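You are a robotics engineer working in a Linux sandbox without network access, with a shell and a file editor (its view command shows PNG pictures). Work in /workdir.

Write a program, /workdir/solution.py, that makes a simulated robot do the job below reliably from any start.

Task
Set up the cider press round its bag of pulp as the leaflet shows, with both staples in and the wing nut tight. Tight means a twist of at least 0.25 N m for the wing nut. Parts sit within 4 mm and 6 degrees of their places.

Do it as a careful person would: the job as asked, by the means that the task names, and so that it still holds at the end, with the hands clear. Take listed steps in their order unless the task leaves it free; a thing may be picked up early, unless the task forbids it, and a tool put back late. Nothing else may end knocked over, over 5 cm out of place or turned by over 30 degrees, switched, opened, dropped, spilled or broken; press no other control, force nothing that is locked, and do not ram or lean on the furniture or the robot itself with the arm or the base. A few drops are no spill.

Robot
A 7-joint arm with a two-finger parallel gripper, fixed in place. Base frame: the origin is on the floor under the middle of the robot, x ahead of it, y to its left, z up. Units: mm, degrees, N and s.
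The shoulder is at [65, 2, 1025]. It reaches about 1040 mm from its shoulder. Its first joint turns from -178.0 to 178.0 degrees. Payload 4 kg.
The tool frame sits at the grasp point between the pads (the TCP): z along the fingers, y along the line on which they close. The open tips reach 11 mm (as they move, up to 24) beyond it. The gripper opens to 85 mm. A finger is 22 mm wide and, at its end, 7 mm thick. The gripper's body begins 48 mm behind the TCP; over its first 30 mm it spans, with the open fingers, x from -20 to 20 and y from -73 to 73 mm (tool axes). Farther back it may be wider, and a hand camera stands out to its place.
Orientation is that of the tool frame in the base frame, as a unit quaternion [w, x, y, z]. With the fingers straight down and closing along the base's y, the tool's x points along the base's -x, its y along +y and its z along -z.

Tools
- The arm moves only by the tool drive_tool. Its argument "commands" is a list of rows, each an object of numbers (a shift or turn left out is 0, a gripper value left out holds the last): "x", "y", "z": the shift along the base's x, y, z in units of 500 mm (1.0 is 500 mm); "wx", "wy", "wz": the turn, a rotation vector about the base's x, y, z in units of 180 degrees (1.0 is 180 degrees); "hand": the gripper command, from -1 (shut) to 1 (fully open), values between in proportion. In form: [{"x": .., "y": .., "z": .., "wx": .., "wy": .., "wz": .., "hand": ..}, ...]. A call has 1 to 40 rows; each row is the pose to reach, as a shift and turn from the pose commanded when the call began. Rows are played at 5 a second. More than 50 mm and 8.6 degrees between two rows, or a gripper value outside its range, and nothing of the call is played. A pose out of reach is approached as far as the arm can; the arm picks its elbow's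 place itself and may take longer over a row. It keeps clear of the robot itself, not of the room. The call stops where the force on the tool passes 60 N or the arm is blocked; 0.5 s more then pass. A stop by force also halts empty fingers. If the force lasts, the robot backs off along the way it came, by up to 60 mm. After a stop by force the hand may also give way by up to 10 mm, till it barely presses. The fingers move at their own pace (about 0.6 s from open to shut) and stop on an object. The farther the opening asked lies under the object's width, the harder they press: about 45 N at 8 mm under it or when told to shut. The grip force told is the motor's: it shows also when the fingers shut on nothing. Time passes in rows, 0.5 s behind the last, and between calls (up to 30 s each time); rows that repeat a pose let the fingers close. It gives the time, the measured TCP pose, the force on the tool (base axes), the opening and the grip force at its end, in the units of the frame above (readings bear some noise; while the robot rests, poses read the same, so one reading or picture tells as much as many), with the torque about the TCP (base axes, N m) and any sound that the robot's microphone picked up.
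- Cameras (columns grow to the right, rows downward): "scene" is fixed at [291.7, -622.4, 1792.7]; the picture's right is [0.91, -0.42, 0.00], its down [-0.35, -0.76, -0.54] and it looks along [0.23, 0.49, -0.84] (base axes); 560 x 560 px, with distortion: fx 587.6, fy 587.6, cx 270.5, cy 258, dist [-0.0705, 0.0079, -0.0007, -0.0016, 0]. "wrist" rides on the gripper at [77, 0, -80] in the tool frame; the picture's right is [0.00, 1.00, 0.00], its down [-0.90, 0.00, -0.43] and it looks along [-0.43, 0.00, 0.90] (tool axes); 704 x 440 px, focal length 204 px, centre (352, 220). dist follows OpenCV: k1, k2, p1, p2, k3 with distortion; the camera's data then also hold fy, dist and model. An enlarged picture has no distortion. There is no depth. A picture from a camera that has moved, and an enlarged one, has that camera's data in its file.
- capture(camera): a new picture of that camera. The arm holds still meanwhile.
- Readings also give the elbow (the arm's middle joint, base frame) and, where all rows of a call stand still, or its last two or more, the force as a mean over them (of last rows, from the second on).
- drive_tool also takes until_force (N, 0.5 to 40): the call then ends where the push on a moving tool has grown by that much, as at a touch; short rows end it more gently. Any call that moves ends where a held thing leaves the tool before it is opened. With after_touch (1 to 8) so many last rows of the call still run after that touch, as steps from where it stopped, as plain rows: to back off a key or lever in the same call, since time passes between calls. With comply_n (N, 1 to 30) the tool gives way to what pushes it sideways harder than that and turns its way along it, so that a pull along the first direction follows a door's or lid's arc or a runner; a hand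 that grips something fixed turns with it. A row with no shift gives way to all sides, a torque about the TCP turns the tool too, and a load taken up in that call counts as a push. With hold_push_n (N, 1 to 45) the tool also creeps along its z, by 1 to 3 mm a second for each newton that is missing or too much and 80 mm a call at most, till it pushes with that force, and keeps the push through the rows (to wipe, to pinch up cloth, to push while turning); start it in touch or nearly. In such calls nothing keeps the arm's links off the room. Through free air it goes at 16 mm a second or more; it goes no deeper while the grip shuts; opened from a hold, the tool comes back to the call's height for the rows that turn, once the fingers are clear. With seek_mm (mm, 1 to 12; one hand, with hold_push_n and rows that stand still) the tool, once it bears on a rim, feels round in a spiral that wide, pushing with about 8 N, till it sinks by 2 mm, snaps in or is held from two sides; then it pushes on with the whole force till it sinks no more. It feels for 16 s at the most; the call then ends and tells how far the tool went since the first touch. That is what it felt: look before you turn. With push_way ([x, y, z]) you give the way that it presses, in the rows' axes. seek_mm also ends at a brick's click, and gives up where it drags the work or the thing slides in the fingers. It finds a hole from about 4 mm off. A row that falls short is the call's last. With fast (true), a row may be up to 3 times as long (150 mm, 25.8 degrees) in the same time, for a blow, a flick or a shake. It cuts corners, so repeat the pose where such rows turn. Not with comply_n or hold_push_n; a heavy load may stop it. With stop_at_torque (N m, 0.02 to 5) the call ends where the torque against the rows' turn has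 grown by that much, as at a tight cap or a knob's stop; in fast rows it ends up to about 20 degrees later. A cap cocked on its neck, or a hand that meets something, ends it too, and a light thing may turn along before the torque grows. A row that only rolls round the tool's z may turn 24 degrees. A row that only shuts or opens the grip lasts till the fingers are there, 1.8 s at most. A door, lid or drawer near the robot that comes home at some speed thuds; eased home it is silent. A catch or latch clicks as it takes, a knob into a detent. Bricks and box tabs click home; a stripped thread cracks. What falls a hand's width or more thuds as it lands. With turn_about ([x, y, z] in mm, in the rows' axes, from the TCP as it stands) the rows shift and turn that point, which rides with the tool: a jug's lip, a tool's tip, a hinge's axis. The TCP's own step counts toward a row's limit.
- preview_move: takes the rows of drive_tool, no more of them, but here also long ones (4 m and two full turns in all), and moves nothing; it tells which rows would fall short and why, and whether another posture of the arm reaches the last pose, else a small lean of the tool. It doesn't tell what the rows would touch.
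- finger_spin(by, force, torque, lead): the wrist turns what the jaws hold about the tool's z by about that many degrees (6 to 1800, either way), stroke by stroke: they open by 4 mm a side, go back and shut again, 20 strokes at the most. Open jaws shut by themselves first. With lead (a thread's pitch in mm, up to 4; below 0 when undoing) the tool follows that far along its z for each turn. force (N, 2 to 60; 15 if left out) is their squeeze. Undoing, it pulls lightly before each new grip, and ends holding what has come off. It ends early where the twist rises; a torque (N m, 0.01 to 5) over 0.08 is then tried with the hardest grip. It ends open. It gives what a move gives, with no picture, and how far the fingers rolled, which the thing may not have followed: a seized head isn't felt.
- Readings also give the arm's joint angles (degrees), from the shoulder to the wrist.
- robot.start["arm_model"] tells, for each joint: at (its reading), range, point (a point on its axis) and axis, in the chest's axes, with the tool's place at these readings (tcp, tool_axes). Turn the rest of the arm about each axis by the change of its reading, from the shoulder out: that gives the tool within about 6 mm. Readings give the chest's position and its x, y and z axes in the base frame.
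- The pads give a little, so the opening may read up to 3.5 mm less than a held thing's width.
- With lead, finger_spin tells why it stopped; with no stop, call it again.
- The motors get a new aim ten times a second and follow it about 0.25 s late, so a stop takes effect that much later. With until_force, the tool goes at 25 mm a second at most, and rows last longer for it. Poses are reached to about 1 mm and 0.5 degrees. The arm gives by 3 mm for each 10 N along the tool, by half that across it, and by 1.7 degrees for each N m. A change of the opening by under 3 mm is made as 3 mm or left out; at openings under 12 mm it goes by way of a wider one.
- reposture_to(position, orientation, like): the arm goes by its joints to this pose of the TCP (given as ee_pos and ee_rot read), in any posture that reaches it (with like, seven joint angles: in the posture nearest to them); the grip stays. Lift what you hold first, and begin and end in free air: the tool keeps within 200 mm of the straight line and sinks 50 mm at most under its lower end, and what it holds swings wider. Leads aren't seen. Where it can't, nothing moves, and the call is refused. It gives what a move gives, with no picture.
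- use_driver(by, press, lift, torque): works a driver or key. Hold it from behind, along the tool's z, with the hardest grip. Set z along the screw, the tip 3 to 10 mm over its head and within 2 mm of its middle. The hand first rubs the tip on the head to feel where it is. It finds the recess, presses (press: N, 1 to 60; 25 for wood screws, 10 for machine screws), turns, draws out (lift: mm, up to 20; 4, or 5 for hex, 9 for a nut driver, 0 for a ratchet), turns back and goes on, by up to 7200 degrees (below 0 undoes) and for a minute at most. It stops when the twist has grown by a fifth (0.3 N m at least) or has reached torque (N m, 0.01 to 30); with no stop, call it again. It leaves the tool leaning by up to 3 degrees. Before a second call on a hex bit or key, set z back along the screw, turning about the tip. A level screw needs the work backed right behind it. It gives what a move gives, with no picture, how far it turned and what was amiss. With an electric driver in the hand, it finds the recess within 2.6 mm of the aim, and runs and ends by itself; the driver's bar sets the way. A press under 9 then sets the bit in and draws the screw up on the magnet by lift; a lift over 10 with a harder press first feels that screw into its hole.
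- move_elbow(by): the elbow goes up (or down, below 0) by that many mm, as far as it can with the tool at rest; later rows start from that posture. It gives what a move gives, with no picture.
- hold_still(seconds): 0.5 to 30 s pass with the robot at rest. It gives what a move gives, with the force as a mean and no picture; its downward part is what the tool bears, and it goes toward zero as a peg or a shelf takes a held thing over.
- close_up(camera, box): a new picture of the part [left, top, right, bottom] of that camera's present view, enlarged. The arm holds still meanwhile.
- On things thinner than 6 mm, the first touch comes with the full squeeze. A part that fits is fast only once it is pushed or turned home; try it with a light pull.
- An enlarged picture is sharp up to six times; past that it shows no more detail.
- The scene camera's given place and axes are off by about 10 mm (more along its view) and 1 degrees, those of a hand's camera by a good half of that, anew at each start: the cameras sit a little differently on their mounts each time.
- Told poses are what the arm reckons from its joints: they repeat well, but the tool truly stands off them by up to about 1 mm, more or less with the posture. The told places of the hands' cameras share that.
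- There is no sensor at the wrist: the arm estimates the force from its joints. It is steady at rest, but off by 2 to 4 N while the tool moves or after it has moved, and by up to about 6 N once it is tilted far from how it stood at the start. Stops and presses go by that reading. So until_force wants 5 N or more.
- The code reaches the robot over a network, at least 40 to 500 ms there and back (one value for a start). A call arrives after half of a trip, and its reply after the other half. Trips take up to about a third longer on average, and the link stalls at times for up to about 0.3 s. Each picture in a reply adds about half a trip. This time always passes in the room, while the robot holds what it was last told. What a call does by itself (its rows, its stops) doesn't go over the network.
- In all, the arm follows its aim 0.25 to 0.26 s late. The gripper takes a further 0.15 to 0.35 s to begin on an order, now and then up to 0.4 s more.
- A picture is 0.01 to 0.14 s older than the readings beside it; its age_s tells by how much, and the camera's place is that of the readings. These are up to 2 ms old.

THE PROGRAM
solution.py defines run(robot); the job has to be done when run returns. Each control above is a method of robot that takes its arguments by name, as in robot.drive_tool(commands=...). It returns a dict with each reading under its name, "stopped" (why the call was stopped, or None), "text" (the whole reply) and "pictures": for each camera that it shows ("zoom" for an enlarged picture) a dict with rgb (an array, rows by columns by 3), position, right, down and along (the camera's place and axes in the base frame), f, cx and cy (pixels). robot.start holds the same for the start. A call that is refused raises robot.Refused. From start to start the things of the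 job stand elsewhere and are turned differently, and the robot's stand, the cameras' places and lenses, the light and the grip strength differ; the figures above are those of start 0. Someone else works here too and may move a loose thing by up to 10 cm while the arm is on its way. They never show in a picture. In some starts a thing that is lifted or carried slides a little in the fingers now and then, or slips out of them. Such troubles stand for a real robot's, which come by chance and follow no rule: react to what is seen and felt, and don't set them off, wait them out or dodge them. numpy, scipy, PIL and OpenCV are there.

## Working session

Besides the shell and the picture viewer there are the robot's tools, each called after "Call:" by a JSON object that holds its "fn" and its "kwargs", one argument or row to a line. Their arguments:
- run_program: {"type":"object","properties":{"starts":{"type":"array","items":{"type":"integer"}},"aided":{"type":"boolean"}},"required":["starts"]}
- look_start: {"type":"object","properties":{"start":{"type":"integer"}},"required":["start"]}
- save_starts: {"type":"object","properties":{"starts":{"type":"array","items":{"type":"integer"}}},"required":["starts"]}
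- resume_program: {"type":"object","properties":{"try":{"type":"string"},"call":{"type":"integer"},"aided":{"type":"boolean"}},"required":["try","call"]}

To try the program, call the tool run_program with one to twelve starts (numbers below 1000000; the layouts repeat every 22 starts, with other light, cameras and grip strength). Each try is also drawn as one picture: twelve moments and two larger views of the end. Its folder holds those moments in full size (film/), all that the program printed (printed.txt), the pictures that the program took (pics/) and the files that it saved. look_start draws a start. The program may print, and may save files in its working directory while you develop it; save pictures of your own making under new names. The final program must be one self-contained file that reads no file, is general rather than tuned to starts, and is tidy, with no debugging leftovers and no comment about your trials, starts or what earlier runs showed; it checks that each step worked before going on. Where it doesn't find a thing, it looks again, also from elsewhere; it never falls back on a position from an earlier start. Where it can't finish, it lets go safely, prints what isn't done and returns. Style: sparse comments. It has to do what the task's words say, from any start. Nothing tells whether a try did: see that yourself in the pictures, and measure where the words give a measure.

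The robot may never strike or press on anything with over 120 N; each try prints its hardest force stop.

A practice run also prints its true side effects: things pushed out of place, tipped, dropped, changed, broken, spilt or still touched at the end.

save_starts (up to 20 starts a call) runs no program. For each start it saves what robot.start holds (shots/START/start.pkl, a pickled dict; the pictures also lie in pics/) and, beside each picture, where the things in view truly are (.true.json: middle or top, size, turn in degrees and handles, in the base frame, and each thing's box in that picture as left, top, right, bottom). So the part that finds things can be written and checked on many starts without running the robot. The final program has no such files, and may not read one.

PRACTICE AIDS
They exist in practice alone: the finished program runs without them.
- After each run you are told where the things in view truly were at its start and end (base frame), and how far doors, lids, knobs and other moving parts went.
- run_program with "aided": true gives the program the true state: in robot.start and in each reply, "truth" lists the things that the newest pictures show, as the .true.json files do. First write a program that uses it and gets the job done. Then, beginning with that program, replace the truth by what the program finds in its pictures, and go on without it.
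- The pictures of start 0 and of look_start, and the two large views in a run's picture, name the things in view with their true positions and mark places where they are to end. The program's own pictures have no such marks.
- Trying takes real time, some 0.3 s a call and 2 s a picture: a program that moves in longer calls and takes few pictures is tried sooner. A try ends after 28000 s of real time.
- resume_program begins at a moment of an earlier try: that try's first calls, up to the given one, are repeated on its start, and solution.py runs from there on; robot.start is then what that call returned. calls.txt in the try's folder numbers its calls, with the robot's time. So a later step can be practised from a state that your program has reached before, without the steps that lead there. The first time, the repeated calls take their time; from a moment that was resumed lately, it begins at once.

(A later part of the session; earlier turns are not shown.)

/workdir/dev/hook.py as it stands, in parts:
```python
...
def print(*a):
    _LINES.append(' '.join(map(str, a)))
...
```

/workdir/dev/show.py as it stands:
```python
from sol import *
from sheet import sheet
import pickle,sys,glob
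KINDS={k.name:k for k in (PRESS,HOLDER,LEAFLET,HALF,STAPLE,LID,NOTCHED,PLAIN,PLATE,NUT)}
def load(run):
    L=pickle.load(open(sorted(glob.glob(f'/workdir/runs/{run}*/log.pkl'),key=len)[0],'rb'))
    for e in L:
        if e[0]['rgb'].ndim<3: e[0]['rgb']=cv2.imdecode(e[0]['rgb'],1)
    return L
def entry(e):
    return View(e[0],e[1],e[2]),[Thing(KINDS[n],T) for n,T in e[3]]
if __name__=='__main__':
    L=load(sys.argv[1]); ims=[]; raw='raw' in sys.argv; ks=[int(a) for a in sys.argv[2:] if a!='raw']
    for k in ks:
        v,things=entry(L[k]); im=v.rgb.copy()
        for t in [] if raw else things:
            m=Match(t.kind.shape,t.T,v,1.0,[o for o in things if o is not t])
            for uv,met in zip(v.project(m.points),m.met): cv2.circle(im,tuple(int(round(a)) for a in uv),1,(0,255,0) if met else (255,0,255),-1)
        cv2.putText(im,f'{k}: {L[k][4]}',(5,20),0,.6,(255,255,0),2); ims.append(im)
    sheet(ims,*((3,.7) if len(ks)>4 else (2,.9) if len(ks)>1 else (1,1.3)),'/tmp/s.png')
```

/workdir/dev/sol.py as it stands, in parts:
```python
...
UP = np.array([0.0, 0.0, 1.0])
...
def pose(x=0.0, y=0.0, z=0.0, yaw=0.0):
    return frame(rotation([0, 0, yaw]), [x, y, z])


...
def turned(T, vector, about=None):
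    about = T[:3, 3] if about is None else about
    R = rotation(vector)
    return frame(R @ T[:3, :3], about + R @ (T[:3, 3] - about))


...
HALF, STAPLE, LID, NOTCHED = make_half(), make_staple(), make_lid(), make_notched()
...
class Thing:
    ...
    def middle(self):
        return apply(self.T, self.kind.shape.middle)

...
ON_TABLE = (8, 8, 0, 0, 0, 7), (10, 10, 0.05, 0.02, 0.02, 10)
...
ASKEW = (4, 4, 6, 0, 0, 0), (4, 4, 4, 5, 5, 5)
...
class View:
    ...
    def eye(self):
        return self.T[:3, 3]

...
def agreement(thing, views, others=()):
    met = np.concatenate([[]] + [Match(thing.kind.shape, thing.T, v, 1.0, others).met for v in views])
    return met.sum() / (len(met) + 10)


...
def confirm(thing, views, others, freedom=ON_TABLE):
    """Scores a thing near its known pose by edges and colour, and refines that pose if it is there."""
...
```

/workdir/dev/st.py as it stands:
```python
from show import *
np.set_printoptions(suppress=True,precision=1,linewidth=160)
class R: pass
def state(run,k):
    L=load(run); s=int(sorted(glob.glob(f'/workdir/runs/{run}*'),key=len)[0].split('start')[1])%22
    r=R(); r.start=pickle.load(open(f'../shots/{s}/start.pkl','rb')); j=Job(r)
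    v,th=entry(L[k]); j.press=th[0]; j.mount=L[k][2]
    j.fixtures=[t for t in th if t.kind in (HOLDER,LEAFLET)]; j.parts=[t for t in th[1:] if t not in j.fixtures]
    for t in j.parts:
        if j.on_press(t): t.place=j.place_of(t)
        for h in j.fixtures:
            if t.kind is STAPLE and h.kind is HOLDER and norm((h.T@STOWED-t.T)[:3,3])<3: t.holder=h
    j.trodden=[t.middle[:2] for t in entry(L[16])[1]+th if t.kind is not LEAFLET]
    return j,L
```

```bash
cd /workdir/dev; cat sol.py; cat > /tmp/t_twin.py <<'EOF'
import sys; sys.path.insert(0,'/workdir/dev')
from st import *
j,L=state('031_start122',22)
views=[entry(L[k])[0] for k in (20,21,22)]
half=[t for t in j.parts if t.kind is HALF and t.lie][0]
others=j.others(half)
print(half.middle, half.lie, half.T[2,:3], agreement(half,views,others))
import time
t0=time.time()
for flip in (0,180):
    for roll in (-40,-20,0,20,40):
        tw=turned(pose(yaw=roll), [flip,0,0], 51*UP) if flip else pose(yaw=roll)
        t=Thing(HALF, half.T@tw)
        s=confirm(t,views,others,ASKEW)
        print(flip,roll,round(s,3),t.middle,t.lie,t.T[2,:3].round(2))
print(time.time()-t0)
for k in (54,55):
    v,th=entry(L[k])
    h=[t for t in th if t.kind is HALF and norm(t.middle[:2]-[650,-258])<30][0]
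    o=[t for t in th if t is not h]
    for flip in (0,180):
        t=Thing(HALF, h.T@turned(np.eye(4),[flip,0,0],51*UP))
        print(k,flip,confirm(t,[v],o,ON_TABLE),t.middle)
EOF
python3 /tmp/t_twin.py
```

```text
"""Sets up the cider press: basket halves, staples, half lids, blocks, pressure plate, wing nut."""
import collections
import contextlib
import functools
import itertools

import cv2
import numpy as np
from numpy.linalg import inv, norm
from scipy.ndimage import gaussian_filter1d, maximum_filter1d
from scipy.spatial import cKDTree
from scipy.spatial.transform import Rotation

# ---------------------------------------------------------------- geometry (mm, degrees, 4x4 poses)

UP = np.array([0.0, 0.0, 1.0])


def unit(v):
    v = np.asarray(v, float)
    return v / np.maximum(norm(v, axis=-1, keepdims=True), 1e-9)


def wrap(angle, period=360.0):
    return (angle + period / 2) % period - period / 2


def rotation(vector):
    return cv2.Rodrigues(np.radians(np.asarray(vector, float)))[0]


def rotvec(R):
    return Rotation.from_matrix(R[:3, :3]).as_rotvec(degrees=True)


def frame(R, p):
    T = np.eye(4)
    T[:3, :3], T[:3, 3] = R, p
    return T


def pose(x=0.0, y=0.0, z=0.0, yaw=0.0):
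    return frame(rotation([0, 0, yaw]), [x, y, z])


def apply(T, points):
    return np.asarray(points, float) @ T[:3, :3].T + T[:3, 3]


def shifted(T, shift):
    return frame(T[:3, :3], T[:3, 3] + shift)


def turned(T, vector, about=None):
    about = T[:3, 3] if about is None else about
    R = rotation(vector)
    return frame(R @ T[:3, :3], about + R @ (T[:3, 3] - about))


def yaw_of(T):
    return np.degrees(np.arctan2(T[1, 0], T[0, 0]))


def angle_between(a, b):
    return np.degrees(np.arccos(np.clip(unit(a) @ unit(b), -1, 1)))


def prism(outline, z0, z1, top=None):
    ends = (outline, z0), (outline if top is None else top, z1)
    return np.array([np.c_[o, np.full(len(o), z)] for o, z in ends], float)


def box(x0, x1, y0, y1, z0, z1):
    return prism([(x0, y0), (x1, y0), (x1, y1), (x0, y1)], z0, z1)


def arc(r, angles, x=0.0, y=0.0):
    return np.c_[x + r * np.cos(np.radians(angles)), y + r * np.sin(np.radians(angles))]


def drum(r, z0, z1, x=0.0, y=0.0, n=32, top=None):
    angles = np.arange(n) * 360 / n
    return prism(arc(r, angles, x, y), z0, z1, arc(top or r, angles, x, y))


def band(r0, r1, z0, z1, angles):
    inner, outer = arc(r0, angles), arc(r1, angles)
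    return [prism([inner[k], outer[k], outer[k + 1], inner[k + 1]], z0, z1) for k in range(len(angles) - 1)]


def round_about(solids, *yaws):
    return [apply(pose(yaw=yaw), s) for yaw in yaws for s in solids]


def face_normals(solid):
    """Outward normals of a prism's sides, then of its two ends, and a point on each."""
    middle = solid.mean((0, 1))
    ahead = np.roll(solid, -1, axis=1)
    sides = np.cross(ahead[0] - solid[0], solid[1] - solid[0])
    normals = unit(np.vstack([sides, np.cross(solid - middle, ahead - middle).sum(1)]))
    at = np.vstack([solid[0], solid[:, 0]])
    return normals * np.sign(((at - middle) * normals).sum(1))[:, None], at


def surface_points(solids, step):
    points = []
    for s in solids:
        loop = np.hstack([np.linspace(s[:, k - 1], s[:, k], int(norm(s[0, k] - s[0, k - 1]) / step) + 1,
                                      endpoint=False).swapaxes(0, 1) for k in range(s.shape[1])])
        points.append(np.linspace(loop[0], loop[1], int(norm(loop[1, 0] - loop[0, 0]) / step) + 2).reshape(-1, 3))
        for end in loop:
            rings = int(norm(end - end.mean(0), axis=1).min() / step) + 1
            points.append(np.linspace(end.mean(0), end, rings, endpoint=False).reshape(-1, 3))
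    points = np.vstack(points)
    return points[np.unique(np.round(points / (0.5 * step)), axis=0, return_index=True)[1]]


class Shape:
    """A union of convex prisms with points along its edges; marks are rims drawn on a face."""

    def __init__(self, solids, marks=(), step=3.0):
        self.solids = solids
        faces = [face_normals(s) for s in solids]
        self.planes = np.vstack([np.c_[n, -(n * at).sum(1)] for n, at in faces]).astype(np.float32)
        ends = np.cumsum([0] + [len(n) for n, _ in faces])
        self.faces = [slice(a, b) for a, b in zip(ends, ends[1:])]
        self.corners = np.vstack([s.reshape(-1, 3) for s in solids])
        self.middle = (self.corners.min(0) + self.corners.max(0)) / 2
        self.radius = norm(self.corners - self.middle, axis=1).max()
        self.marks, self.step = marks, step

    def skin(self):
        return surface_points(self.solids, 6.0)

    def edges(self):
        """Rows of point, direction and the normals of the two faces; and which rows are marks."""
        rows, marked = [], []
        for k, s in enumerate([*self.solids, *self.marks]):
            normals, n, mark = face_normals(s)[0], s.shape[1], k >= len(self.solids)
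            for i in range(n):
                lines = [(s[1, i], s[1, (i + 1) % n], n + 1), (s[0, i], s[0, (i + 1) % n], n),
                         (s[0, i], s[1, i], (i - 1) % n)]
                for a, b, other in lines[:1 if mark else 3]:
                    count = max(1, round(norm(b - a) / self.step))
                    rows += [(a + (b - a) * (j + 0.5) / count, unit(b - a), normals[i], normals[other])
                             for j in range(count)]
                    marked += [mark] * count
        rows, marked = np.array(rows), np.array(marked)
        point, _, one, two = rows.swapaxes(0, 1)
        flush = np.zeros(len(rows), bool)
        for f, g in ((one, two), (two, one)):
            beyond = point + 0.6 * unit(g - f * (f * g).sum(1, keepdims=True))
            flush |= (self.distance(beyond - 0.25 * f) < 0) & (self.distance(beyond + 0.25 * f) > 0)
        keep = marked | ~(flush & ((one * two).sum(1) < 0.85)) & (self.distance(point) > -0.2)
        return rows[keep], marked[keep]

    def distance(self, points):
        """A lower bound of each point's distance from the shape, negative inside."""
        d = self.planes[:, :3] @ points.astype(np.float32).T + self.planes[:, 3:]
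        return np.min([d[faces].max(0) for faces in self.faces], axis=0)

    def field(self):
        """The distances on a coarse grid round the shape, and its first corner."""
        low, high = self.corners.min(0) - 90, self.corners.max(0) + 90
        grid = np.stack(np.meshgrid(*(np.arange(a, b, 8) for a, b in zip(low, high)), indexing='ij'), -1)
        return np.array([self.distance(sheet.reshape(-1, 3)) for sheet in grid]).reshape(grid.shape[:3]), low

    def least_distance(self, points, limit):
        field, low = self.field
        cells = np.clip(((points - low) / 8 + 0.5).astype(int), 0, np.array(field.shape) - 1)
        rough = field[tuple(cells.T)]
        near = rough < min(limit + 7, rough.min() + 14)
        return min(limit, float(self.distance(points[near]).min())) if near.any() else limit

    def hides(self, points, eye, grow=-0.3):
        a = self.planes[:, :3] @ points.astype(np.float32).T + (self.planes[:, 3:] - np.float32(grow))
        b = (self.planes[:, :3] @ eye + self.planes[:, 3] - grow).astype(np.float32)[:, None]
        t = a / np.where(a == b, 1e-6, a - b)
        enter, leave = np.where(b < a, t, 0), np.where(b < a, 1, np.where(a > 0, -1, np.where(b > 0, t, 1)))
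        return np.any([enter[faces].max(0, initial=0) < leave[faces].min(0, initial=1) for faces in self.faces], axis=0)

    def visible_edges(self, eye):
        rows, marked = self.edges
        point, _, one, two = rows.swapaxes(0, 1)
        front1, front2 = (((eye - point) * n).sum(1) > 0 for n in (one, two))
        crease = front1 & ((one * two).sum(1) < 0.85)
        rows = rows[np.where(marked, front2, (front1 ^ front2) | crease)]
        return rows[~self.hides(rows[:, 0], eye)]


# ---------------------------------------------------------------- the parts, the press and the hand

TABLE = 740.0
TRAY_FLOOR, BASKET_TOP, BAG_TOP, SPINDLE_TOP = 32.0, 134.0, 122.0, 220.0


def spread(points, count):
    chosen, gaps = [0], np.full(len(points), np.inf)
    while len(chosen) < count:
        gaps = np.minimum(gaps, norm(points - points[chosen[-1]], axis=1))
        chosen.append(int(gaps.argmax()))
    return points[chosen]


class Kind:
    """A sort of thing: its shape, the colours of its solids, its own turn of symmetry, its grips
    (point, closing direction, width, cost) and its places in the frame of the press. It arrives so far
    aside from the spindle, then nearer, and is lined up at the entry height over its place. Tipped lists the
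    other ways it can lie, the easiest to right first; let go with a lean under righting, it falls upright."""

    def __init__(self, name, shape, colours, period=360, grips=(), places=(), entry=15, aside=(0, 0), tipped=(),
                 righting=0):
        self.name, self.shape, self.period, self.places = name, shape, period, places
        self.entry, self.aside, self.righting = entry, aside, righting
        self.rests = [self.grounded(frame(rotation(turn), 0) @ pose(*-shape.middle), 0) for turn in ([0, 0, 0], *tipped)]
        self.grips = [(np.array(at, float), unit(axis), width, cost) for at, axis, width, cost in grips]
        self.spots = {}
        for colour, solids, count in colours:
            skins = [(surface_points([s], 6.0), s.mean((0, 1))) for s in solids]
            self.spots[colour] = spread(np.vstack([p + 3.5 * unit(middle - p) for p, middle in skins]), count)

    def bottom(self, T):
        return apply(T, self.shape.corners)[:, 2].min()

    def grounded(self, T, height):
        return shifted(T, (height - self.bottom(T)) * UP)


def level(angle):
    return np.append(arc(1, angle)[0], 0)


def make_press():
    guide = box(81.5, 90, -8, 8, TRAY_FLOOR, 41)
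    guide[1, [0, 3], 0] = 85
    rim = band(104, 108.6, TRAY_FLOOR, 46, np.arange(0, 361, 10))
    spout = box(-134.5, -108.6, -13.8, 13.8, 26.5, 36.5)
    feet = round_about([box(108, 131.5, -13.6, 13.6, 0, 4.7)], 0, 120, 240)
    bag = [drum(62, TRAY_FLOOR, 40, top=64.5), drum(64.5, 40, 72, top=66), drum(66, 72, 108, top=65),
           drum(65, 108, BAG_TOP, top=60.1)]
    solids = [drum(108.6, 26.5, TRAY_FLOOR, n=36), *rim, spout, *feet, *bag,
              drum(7.8, BAG_TOP, 214, n=24), drum(7.8, 214, SPINDLE_TOP, n=24, top=5.3),
              *round_about([drum(7.25, 4.7, 11.1, x=120, n=6)], 0, 120, 240),
              *round_about([guide], 40, 90, 140, 220, 270, 320),
              *round_about([box(68, 86, -1.1, 1.1, TRAY_FLOOR, 40)], 0, 180)]
    return Kind('press', Shape(solids), [('red', rim, 18), ('red', rim + feet + [spout], 30), ('wood', bag[2:], 10)])


def make_half():
    staves = round_about([box(70.45, 78.95, -9.6, 9.6, 0, 102)], *range(-80, 81, 20))
    hoops = [s for z in (15, 80.3) for s in band(78.95, 81.6, z, z + 13.8, np.linspace(-86, 86, 13))]
    lugs = [box(2.2, 20, side * 78, side * 99, 80.5, 102) for side in (1, -1)]
    fins = [box(2.7, 7, side * 56.4, side * 70.4, 93.8, 102) for side in (1, -1)]
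    holes = [drum(3.8, 101.9, 102, 11, side * 90.1, n=12) for side in (1, -1)]
    grips = [(74.7 * level(a) + 99 * UP, level(a), 11, abs(a) / 15) for a in range(-60, 61, 20)]
    grips += [(74.7 * level(a) + 55 * UP, level(a), 10, 9) for a in (-80, 80)]
    return Kind('basket half', Shape(staves + hoops + lugs + fins, holes, step=4.0),
                [('wood', staves, 36), ('dark', lugs, 6)], 360, grips,
                [pose(z=TRAY_FLOOR, yaw=yaw) for yaw in (90, -90)], aside=(50, 3),
                tipped=[(0, 90, 0), (0, -90, 0), (180, 0, 0)], righting=20)


def make_staple():
    corners = (13, 19, 0), (-13, 19, 90), (-13, 3, 180), (13, 3, 270)
    head = prism(np.vstack([arc(3, a + np.arange(0, 91, 30), x, z) for x, z, a in corners]), -4, 4)[:, :, [0, 2, 1]]
    legs = [drum(3, -29.6, 0.5, x, n=12) for x in (11, -11)]
    grips = [((0, 0, 12), (0, 1, 0), 8, 0), ((0, 0, 15), (1, 0, 0), 32, 4), ((0, 0, -20), (1, 0, 0), 28, 7)]
    grips += [((x, 0, -3.8), (0, 0, 1), 52, 6 + abs(x) / 3) for x in (0, 11, -11)]
    return Kind('staple', Shape([head, *legs], step=1.5), [('steel', [head], 16)], 180, grips,
                [pose(x, 0, BASKET_TOP, 90) for x in (-90, 90)], entry=38, tipped=[(90, 0, 0)])


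def make_lid():
    board = prism(arc(67.6, np.linspace(-82, 82, 17)), 0, 16)
    grips = [((48, 0, 27), level(a), 15, 0) for a in range(0, 180, 15)] + [((38.5, 0, 8), (1, 0, 0), 58, 9)]
    grips += [((x, side * y, 8), (0, 0, 1), 16, 3) for x, y in ((52, 30), (25, 50)) for side in (1, -1)]
    return Kind('half lid', Shape([board, drum(7.5, 16, 34, x=47.8, n=16)]), [('wood', [board], 24)], 360, grips,
                [pose(0, side * 0.6, BAG_TOP, side * 90) for side in (1, -1)], entry=20, aside=(28, 8),
                tipped=[(0, -90, 0), (0, -150, 0)], righting=65)


def make_notched():
    solids = [box(-56, 56, -12, 12, 0, 20)] + [box(a, b, -12, 12, 20, 26) for a, b in ((-56, -37), (-11, 11), (37, 56))]
    grips = [((x, 0, 14), (0, 1, 0), 24, abs(x) / 30) for x in (-44, -30, -24, 0, 24, 30, 44)]
    grips += [((x, 0, 13), (0, 0, 1), 26, 2) for x in (-46, 0, 46)]
    return Kind('notched block', Shape(solids), [('wood', solids[:1], 20)], 180, grips,
                [pose(x, 0, BAG_TOP + 16, 90) for x in (28, -28)], aside=(22, 0),
                tipped=[(0, 90, 0), (180, 0, 0), (90, 0, 0)], righting=10)


def make_plain():
    solids = [box(-52, 52, -12, 12, 0, 24)]
    grips = [((x, 0, 17), (0, 1, 0), 24, abs(x) / 30) for x in (-42, -33, -24, 0, 24, 33, 42)]
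    return Kind('plain block', Shape(solids), [('green', solids, 20)], 180, grips,
                [pose(0, y, BAG_TOP + 36) for y in (24, -24)], aside=(22, 0), tipped=[(0, 90, 0)], righting=30)


def make_plate():
    solids = [drum(34, 0, 6), drum(16.8, 6, 22)]
    grips = [((0, 0, z), level(a), width, cost) for z, width, cost in ((16, 34, 0), (3, 68, 9)) for a in range(0, 180, 15)]
    return Kind('pressure plate', Shape(solids, [drum(8.8, 21.9, 22)], step=2.0), [('dark', solids[:1], 20)], 0, grips,
                [pose(z=BAG_TOP + 60)], entry=50, tipped=[(180, 0, 0)], righting=70)


def make_nut():
    wing = prism([(15, 5), (48.3, 19), (48.3, 30), (40, 36), (15, 22.6)], -4, 4)[:, :, [0, 2, 1]]
    solids = [drum(16, 0, 23.7), *round_about([wing], 0, 180)]
    grips = [((0, 0, 14), level(90 + a), 32, (a / 14) ** 2) for a in (0, 20, -20, 35, -35)]
    grips += [((side * 34, 0, 22.8), (-side * 0.43, 0, 0.9), 18, 3) for side in (1, -1)]
    return Kind('wing nut', Shape(solids, [drum(8.2, 23.6, 23.7)], step=2.0), [('red', solids, 20)], 180, grips,
                [pose(z=BAG_TOP + 82)], entry=28, tipped=[(89, 11, -11), (89, -11, 11)], righting=30)


def make_holder():
    block = box(-23.8, 23.8, -12, 12, 0, 36)
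    return Kind('staple holder', Shape([block], step=2.0), [('brown', [box(-23.8, 23.8, -12, 12, 0, 24)], 16)], 180)


def make_leaflet():
    sheet, foot = (apply(turned(np.eye(4), [0, 30, 0]), box(0, 1, -214, 214, 1, top)) for top in (305, 40))
    return Kind('leaflet', Shape([sheet], step=6.0), [('white', [foot], 50)])
< truncated lines 325-1576 >
        else:
            raise DeadEnd(f'the {thing.kind.name} is out of reach')
        self.travel(arm.pulled_in(shifted(T, way_in[-1])), gap=0)
        self.lose(thing)
        if not self.ease(T) or norm((T - arm.T)[:3, 3]) < 3:
            self.ease(shifted(arm.T, 75 * way), force=12)
        self.go(shifted(arm.T, 4 * UP - 6 * way), arm.pulled_in(shifted(arm.T, way_in[-1])), step=12)

    def grasp(self, thing, grip):
        """Brings the fingers round the part, looking twice on the way, and shuts them."""
        arm, mark = self.arm, thing.holder or thing
        freedom = ON_TABLE if self.lies_flat(mark) else MEASURED
        for near in (False, True):
            view, before = self.look(mark.bounds(15 if near else 40)), mark.middle
            if confirm(mark, [view], self.others(mark, thing), freedom) < FOUND or near and norm(mark.middle - before) > 6:
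                raise Moved(f'the {thing.kind.name} is not where it was')
            if thing.holder:
                thing.T = mark.T @ STOWED @ pose(yaw=180 * (thing.T[:3, 0] @ mark.T[:3, 0] < 0))
            T = thing.T @ grip.T
            if not near:
                self.go(arm.pulled_in(shifted(T, -70 * T[:3, 2])))
            if norm((T - arm.T)[:3, 3]) > 1.2 and self.ease(T, force=10) and norm((T - arm.T)[:3, 3]) > 3:
                raise Trouble(f'the fingers met something by the {thing.kind.name}')
        if abs(arm.fingers(0) - grip.width + 1) > 5:
            raise Trouble(f'the fingers did not close on the {thing.kind.name}')

    def take(self, thing, grip):
        arm, T, self.grip = self.arm, thing.T @ grip.T, grip
        self.travel(arm.pulled_in(shifted(T, -95 * T[:3, 2])), gap=grip.opening)
        try:
            self.grasp(thing, grip)
        except Trouble as trouble:
            self.faults[grip.family] += not isinstance(trouble, Moved)
            self.lose(thing)
            raise
        grip.T = inv(thing.T) @ arm.T
        self.held, self.origin = thing, thing.T
        if self.on_spindle(thing):
            return
        seated = thing.holder or self.on_press(thing) and thing.lie == 0
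        shift = np.zeros(3) if seated else way_out(thing, self.others(thing))
        T, thing.holder = shifted(arm.T, shift), None
        if shift.any():
            self.ease(shifted(arm.T, 3 * UP), shifted(T, 3 * UP), force=15)
        self.go(arm.pulled_in(shifted(T, 50 * UP)), step=15)

    def inspect_hold(self, points=()):
        """Measures how the thing sits in the fingers; returns the view."""
        thing = self.held
        view = self.look([*thing.bounds(15), *points])
        thing.T = view.tool @ inv(self.grip.T)
        if fit_held(thing, view) < 0.4:
            raise Trouble(f'the {thing.kind.name} is not seen in the fingers')
        self.grip.T = inv(thing.T) @ view.tool
        return view

    def seat(self, kind, goal):
        """The goal, moved onto the two holes or notches that take this kind of part."""
        if kind is STAPLE:
            points = np.array([apply(half.T, [11, y, 102]) for half in self.placed(HALF) for y in (-90.1, 90.1)])
        elif kind is PLAIN:
            points = np.array([apply(block.T, [x, 0, 20]) for block in self.placed(NOTCHED) for x in (-24, 24)])
        else:
            return goal
        one, two = points[np.argsort(norm(points - goal[:3, 3], axis=1))[:2]]
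        askew = wrap(np.degrees(np.arctan2(*(one - two)[1::-1])) - yaw_of(goal), 180)
        return pose(*(one + two)[:2] / 2, goal[2, 3], yaw_of(goal) + askew * (0.5 if kind is STAPLE else 0.8))

    def bring(self, goal):
        """Lines the held part up over its place; returns the shift by which the press is seen from there."""
        arm, kind = self.arm, self.held.kind
        far, near = np.outer(kind.aside, unit((apply(goal, kind.shape.middle) - self.press.T[:3, 3]) * [1, 1, 0]))
        self.carry(shifted(goal @ self.grip.T, far + kind.entry * UP))
        self.inspect_hold()
        if room_to_let_go(arm, goal @ self.grip.T, self.grip.width - 3, self.others(self.held), self.table) < -3:
            raise Trouble(f'the {kind.name} sits badly in the fingers')
        entry = shifted(self.seat(kind, goal) @ self.grip.T, near + kind.entry * UP)
        way_in = [shifted(entry, part * (far - near)) for part in (1, 0.5, 0)]
        rise = max(arm.T[2, 3], entry[2, 3], *(self.clear_height(T, 2) for T in way_in)) - entry[2, 3]
        if self.ease(shifted(way_in[0], rise * UP), shifted(entry, rise * UP), entry, step=8):
            raise Trouble(f'the {kind.name} met something on its way down')
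        view = self.inspect_hold(apply(goal, drum(70, 0, 0, n=8)[0]))
        shift = self.drift(view)
        for block in self.placed(NOTCHED) if kind is PLAIN else ():
            score, seen = self.refit(block, [view], shift)
            block.T = seen.T if score > 0.55 else block.T
        return shift

    def lower(self, goal):
        """Lets the held part down to this pose, feeling for the way in where it catches."""
        arm, kind, T = self.arm, self.held.kind, goal @ self.grip.T
        slack = 14 if kind is STAPLE else 3
        self.ease(shifted(T, kind.entry * UP), shifted(T, -min(slack + 2, 10) * UP), force=7, step=2.5)
        if arm.T[2, 3] > T[2, 3] + slack and kind in (STAPLE, PLATE):
            arm.play([arm.T] * 3, hold_push_n=12, seek_mm=5, push_way=[0, 0, -1])
            self.check_hold()
        if arm.T[2, 3] > T[2, 3] + slack:
            raise Trouble(f'the {kind.name} did not go down into its place')

    def hook_in(self, seat, goal):
        """Dips the plain block's outer edge into both notches, draws them into line, levels it and centres it."""
        arm, out = self.arm, unit((goal[:3, 3] - self.press.T[:3, 3]) * [1, 1, 0])
        S, T = seat @ self.grip.T, goal @ self.grip.T
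        leant = turned(S, 12 * np.cross(UP, out), seat[:3, 3] + 12 * out)
        stops = [(leant, -1.5, PLAIN.entry), (leant, -1.5, 2.5), *[(leant, 2, 2.5)] * 2, *[(S, 2, 2.5)] * 2,
                 *[(T, 2, 1.5)] * 2, *[(T, -1, 1.5)] * 3, (T, 0, 1.5), (T, 0, -5)]
        for _ in range(2):
            self.ease(*(shifted(at, aside * out + high * UP) for at, aside, high in stops), force=7, step=2)
            if arm.T[2, 3] < T[2, 3] + 3 and norm(rotvec(arm.T @ inv(T))) < 3:
                return
            self.go(shifted(arm.T, 10 * UP))
        raise Trouble('the plain block did not go down into its notches')

    def set_in_place(self, goal):
        thing, kind = self.held, self.held.kind
        if kind is NUT:
            return self.fit_nut(goal)
        shift = self.bring(goal)
        seat = self.seat(kind, goal)
        if kind is PLAIN:
            self.hook_in(shifted(seat, shift), shifted(seat := goal, shift))
        else:
            self.lower(shifted(seat, shift))
        self.release()
        thing.T = seat
        self.check_press([self.look(apply(self.press.T, drum(105, 120, 180).reshape(-1, 3)))], thing)
        if thing.place is None:
            raise Trouble(f'the {kind.name} is not in its place')

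    def set_aside(self, rest):
        arm, thing, kind = self.arm, self.held, self.held.kind
        holder = next((t for t in self.empty_holders() if norm((t.T @ STOWED - rest)[:3, 3]) < 5), None)
        self.carry(shifted(rest @ self.grip.T, 50 * UP))
        arm.raise_elbow()
        if holder:
            self.inspect_hold()
            self.ease(shifted(rest @ self.grip.T, kind.entry * UP))
            before = holder.T
            confirm(holder, [self.inspect_hold(holder.bounds(10))], self.others(holder))
            self.lower(rest := holder.T @ inv(before) @ rest)
        else:
            try:
                self.inspect_hold()
            except Trouble:
                thing.T = arm.T @ inv(self.grip.T)
            T = rest @ self.grip.T
            self.ease(shifted(T, 25 * UP), shifted(T, -8 * UP), force=7, step=4)
        standing = angle_between(rest[:3, 2], UP) < 1
        self.release(UP if standing else -arm.T[:3, 2])
        thing.T, thing.holder = rest, holder
        if standing:
            self.faults.clear()
        else:
            self.faults[self.grip.family] += 1
            self.lose(thing)

    def release(self, way=UP):
        arm, self.held = self.arm, None
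        arm.fingers(max(self.grip.width + 7, 15))
        self.go(shifted(arm.T, 25 * way), step=8)
        self.go(arm.pulled_in(shifted(arm.T, 60 * way)))

    # ---- the wing nut

    def fit_nut(self, goal):
        nut = self.held
        if not self.on_spindle(nut):
            seated = shifted(goal, self.bring(goal)) @ self.grip.T
            self.ease(shifted(seated, NUT.entry * UP), seated, force=6, step=2)
        self.screw_down(goal[2, 3])
        nut.place = 0
        self.release()

    def screw_down(self, seat):
        """Runs the nut down the spindle in half turns till it is tight, at about the height of its seat."""
        arm, nut = self.arm, self.held
        top, swept, idle = arm.T[2, 3], 0, [arm.torque[2]]
        for _ in range(60):
            twist = arm.twist
            by = max(twist + 90, 30)
            stopped = arm.move(turned(arm.T, -by / 2 * UP), turned(arm.T, -by * UP), hold_push_n=6, stop_at_torque=0.3)
            self.check_hold()
            swept, tight = swept + twist - arm.twist, np.median(idle) + TIGHT
            if not stopped:
                idle.append(arm.torque[2])
            elif nut.T[2, 3] < seat + 6:
                if self.tighten(tight):
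                    return
            elif arm.torque[2] > tight:
                break
            if swept > 360 * (4 + top - arm.T[2, 3]):
                break
            if arm.twist < -20:
                self.regrip_nut()
        raise Trouble('the wing nut does not run down the spindle')

    def regrip_nut(self):
        arm, T = self.arm, self.arm.T
        above = shifted(T, 42 * UP)
        arm.fingers(50)
        arm.go(above, turned(above, 90 * UP), turned(above, 180 * UP))
        self.ease(turned(T, 180 * UP))
        arm.fingers(0)
        self.check_hold()

    def tighten(self, torque):
        """Turns on by small steps, letting the fingers come up against the wings; tells whether this torque holds."""
        arm = self.arm
        while abs(arm.joints[6]) < 165 and arm.twist > -170:
            if arm.play([turned(arm.T, -angle * UP) for angle in (1, 2, 3, 4, 4)]):
                break
            if arm.torque[2] > torque and arm.resting_torque()[2] > torque:
                return True
        return False

    # ---- the whole job

    def back_off(self):
        """Leaves whatever went wrong the way the hand came."""
        arm = self.arm
        if self.held and self.on_spindle(self.held):
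            self.lose(self.held)
            return self.release()
        if not self.held and self.grip:
            arm.fingers(max(arm.gap, self.grip.opening))
        if arm.T[2, 3] < self.aloft(arm.T)[2, 3] - 10:
            if self.held:
                self.ease(arm.pulled_in(shifted(arm.T, 60 * UP)), force=20, step=12)
            else:
                arm.move(arm.pulled_in(shifted(arm.T, -70 * arm.T[:3, 2])), step=12)

    def put_down(self):
        """Sets the held part on a free spot or, failing that, back where it was taken from."""
        if thing := self.held:
            rests = [(cost + crowding(room_to_let_go(self.arm, rest @ self.grip.T, self.grip.width, self.others(thing),
                                                     self.table), 7), rest)
                     for lie in {0, Thing(thing.kind, self.origin).lie} for rest, cost, _ in self.rests(thing, lie)
                     if leaning(thing.kind, rest, self.grip, 0, self.table)]
            self.set_aside(min([(1e3, self.origin), *rests], key=lambda r: r[0])[1])

    def advance(self, kind, failures):
        """Makes one move toward having a part of this kind in its place."""
        goal, self.goal = self.goal, None
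        if self.held and goal is not None:
            return self.set_in_place(goal)
        self.put_down()
        if not self.lost and not self.loose(kind):
            self.lost = self.vanished.pop(kind, None)
        if self.lost:
            return self.find_lost()
        if not self.loose(kind):
            self.find_holders() if kind is STAPLE else self.survey((9, -9, 0)[failures % 3])
        grip, goal, thing, final = self.choose(kind)
        if grip is None:
            return self.nudge(thing)
        self.goal = goal if final else None
        self.take(thing, grip)
        self.set_in_place(goal) if final else self.set_aside(goal)

    def work(self):
        """Fits part after part, trying afresh after every trouble."""
        left, failures, moves = len(STEPS), 0, 0
        while self.to_do():
            if len(self.to_do()) < left:
                left, failures, moves, self.repairs = len(self.to_do()), 0, 0, 0
                self.faults.clear()
            if (moves := moves + 1) > 40:
                raise DeadEnd('it takes too many moves')
            try:
                self.advance(self.to_do()[0], failures)
            except Trouble as trouble:
                if isinstance(trouble, DeadEnd) or (failures := failures + 1) > 12:
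                    raise
                with contextlib.suppress(Trouble):
                    self.back_off()

    def withdraw(self):
        """Lets go of whatever is held, on a free spot if it can, and lifts the hand clear."""
        for step in (self.back_off, self.put_down, self.let_go, self.rise):
            with contextlib.suppress(Trouble):
                step()

    def let_go(self):
        if self.held:
            self.arm.move(shifted(self.arm.T, (self.table - self.arm.T[2, 3]) * UP), step=6, until_force=8)
            self.release()

    def rise(self):
        self.go(self.aloft(self.arm.T))


def run(robot):
    job = Job(robot)
    try:
        job.find_press()
        job.survey()
        job.find_holders()
        job.work()
        job.rise()
    except Trouble as why:
        if job.press:
            job.withdraw()
        print(f'Stopped: {why}. Not fitted:', ', '.join(kind.name for kind in job.to_do()) or 'nothing')
[ 706.2 -359.8  778.8] 1 [-1. -0. -0.] 0.5243804956035172
0 -40 0.543 [ 680.  -358.1  786.9] 1 [-0.8 -0.6 -0. ]
0 -20 0.745 [ 692.6 -358.9  779.7] 1 [-0.9 -0.3  0. ]
0 0 0.518 [ 706.8 -360.3  777.6] 1 [-1. -0. -0.]
0 20 0.48 [ 721.1 -361.3  780.1] 1 [-0.9  0.3 -0. ]
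0 40 0.418 [ 733.1 -361.6  788.6] 1 [-0.8  0.6 -0. ]
180 -40 0.421 [ 733.7 -362.3  787.4] 1 [-0.8 -0.6  0. ]
180 -20 0.472 [ 721.2 -361.4  780. ] 1 [-0.9 -0.3  0. ]
180 0 0.529 [ 706.8 -360.4  777.5] 1 [-1.  0.  0.]
180 20 0.666 [ 692.5 -359.3  779.9] 1 [-0.9  0.3  0. ]
180 40 0.536 [ 679.9 -358.5  786.9] 1 [-0.8  0.6  0. ]
1.275954246520996
54 0 0.5669134829534583 [ 648.6 -258.4  790.1]
54 180 0.6798456235543996 [ 648.5 -258.4  790.1]
55 0 0.5464941413322245 [ 648.7 -258.6  790.1]
55 180 0.6612997002573207 [ 648.7 -258.5  790.1]
```

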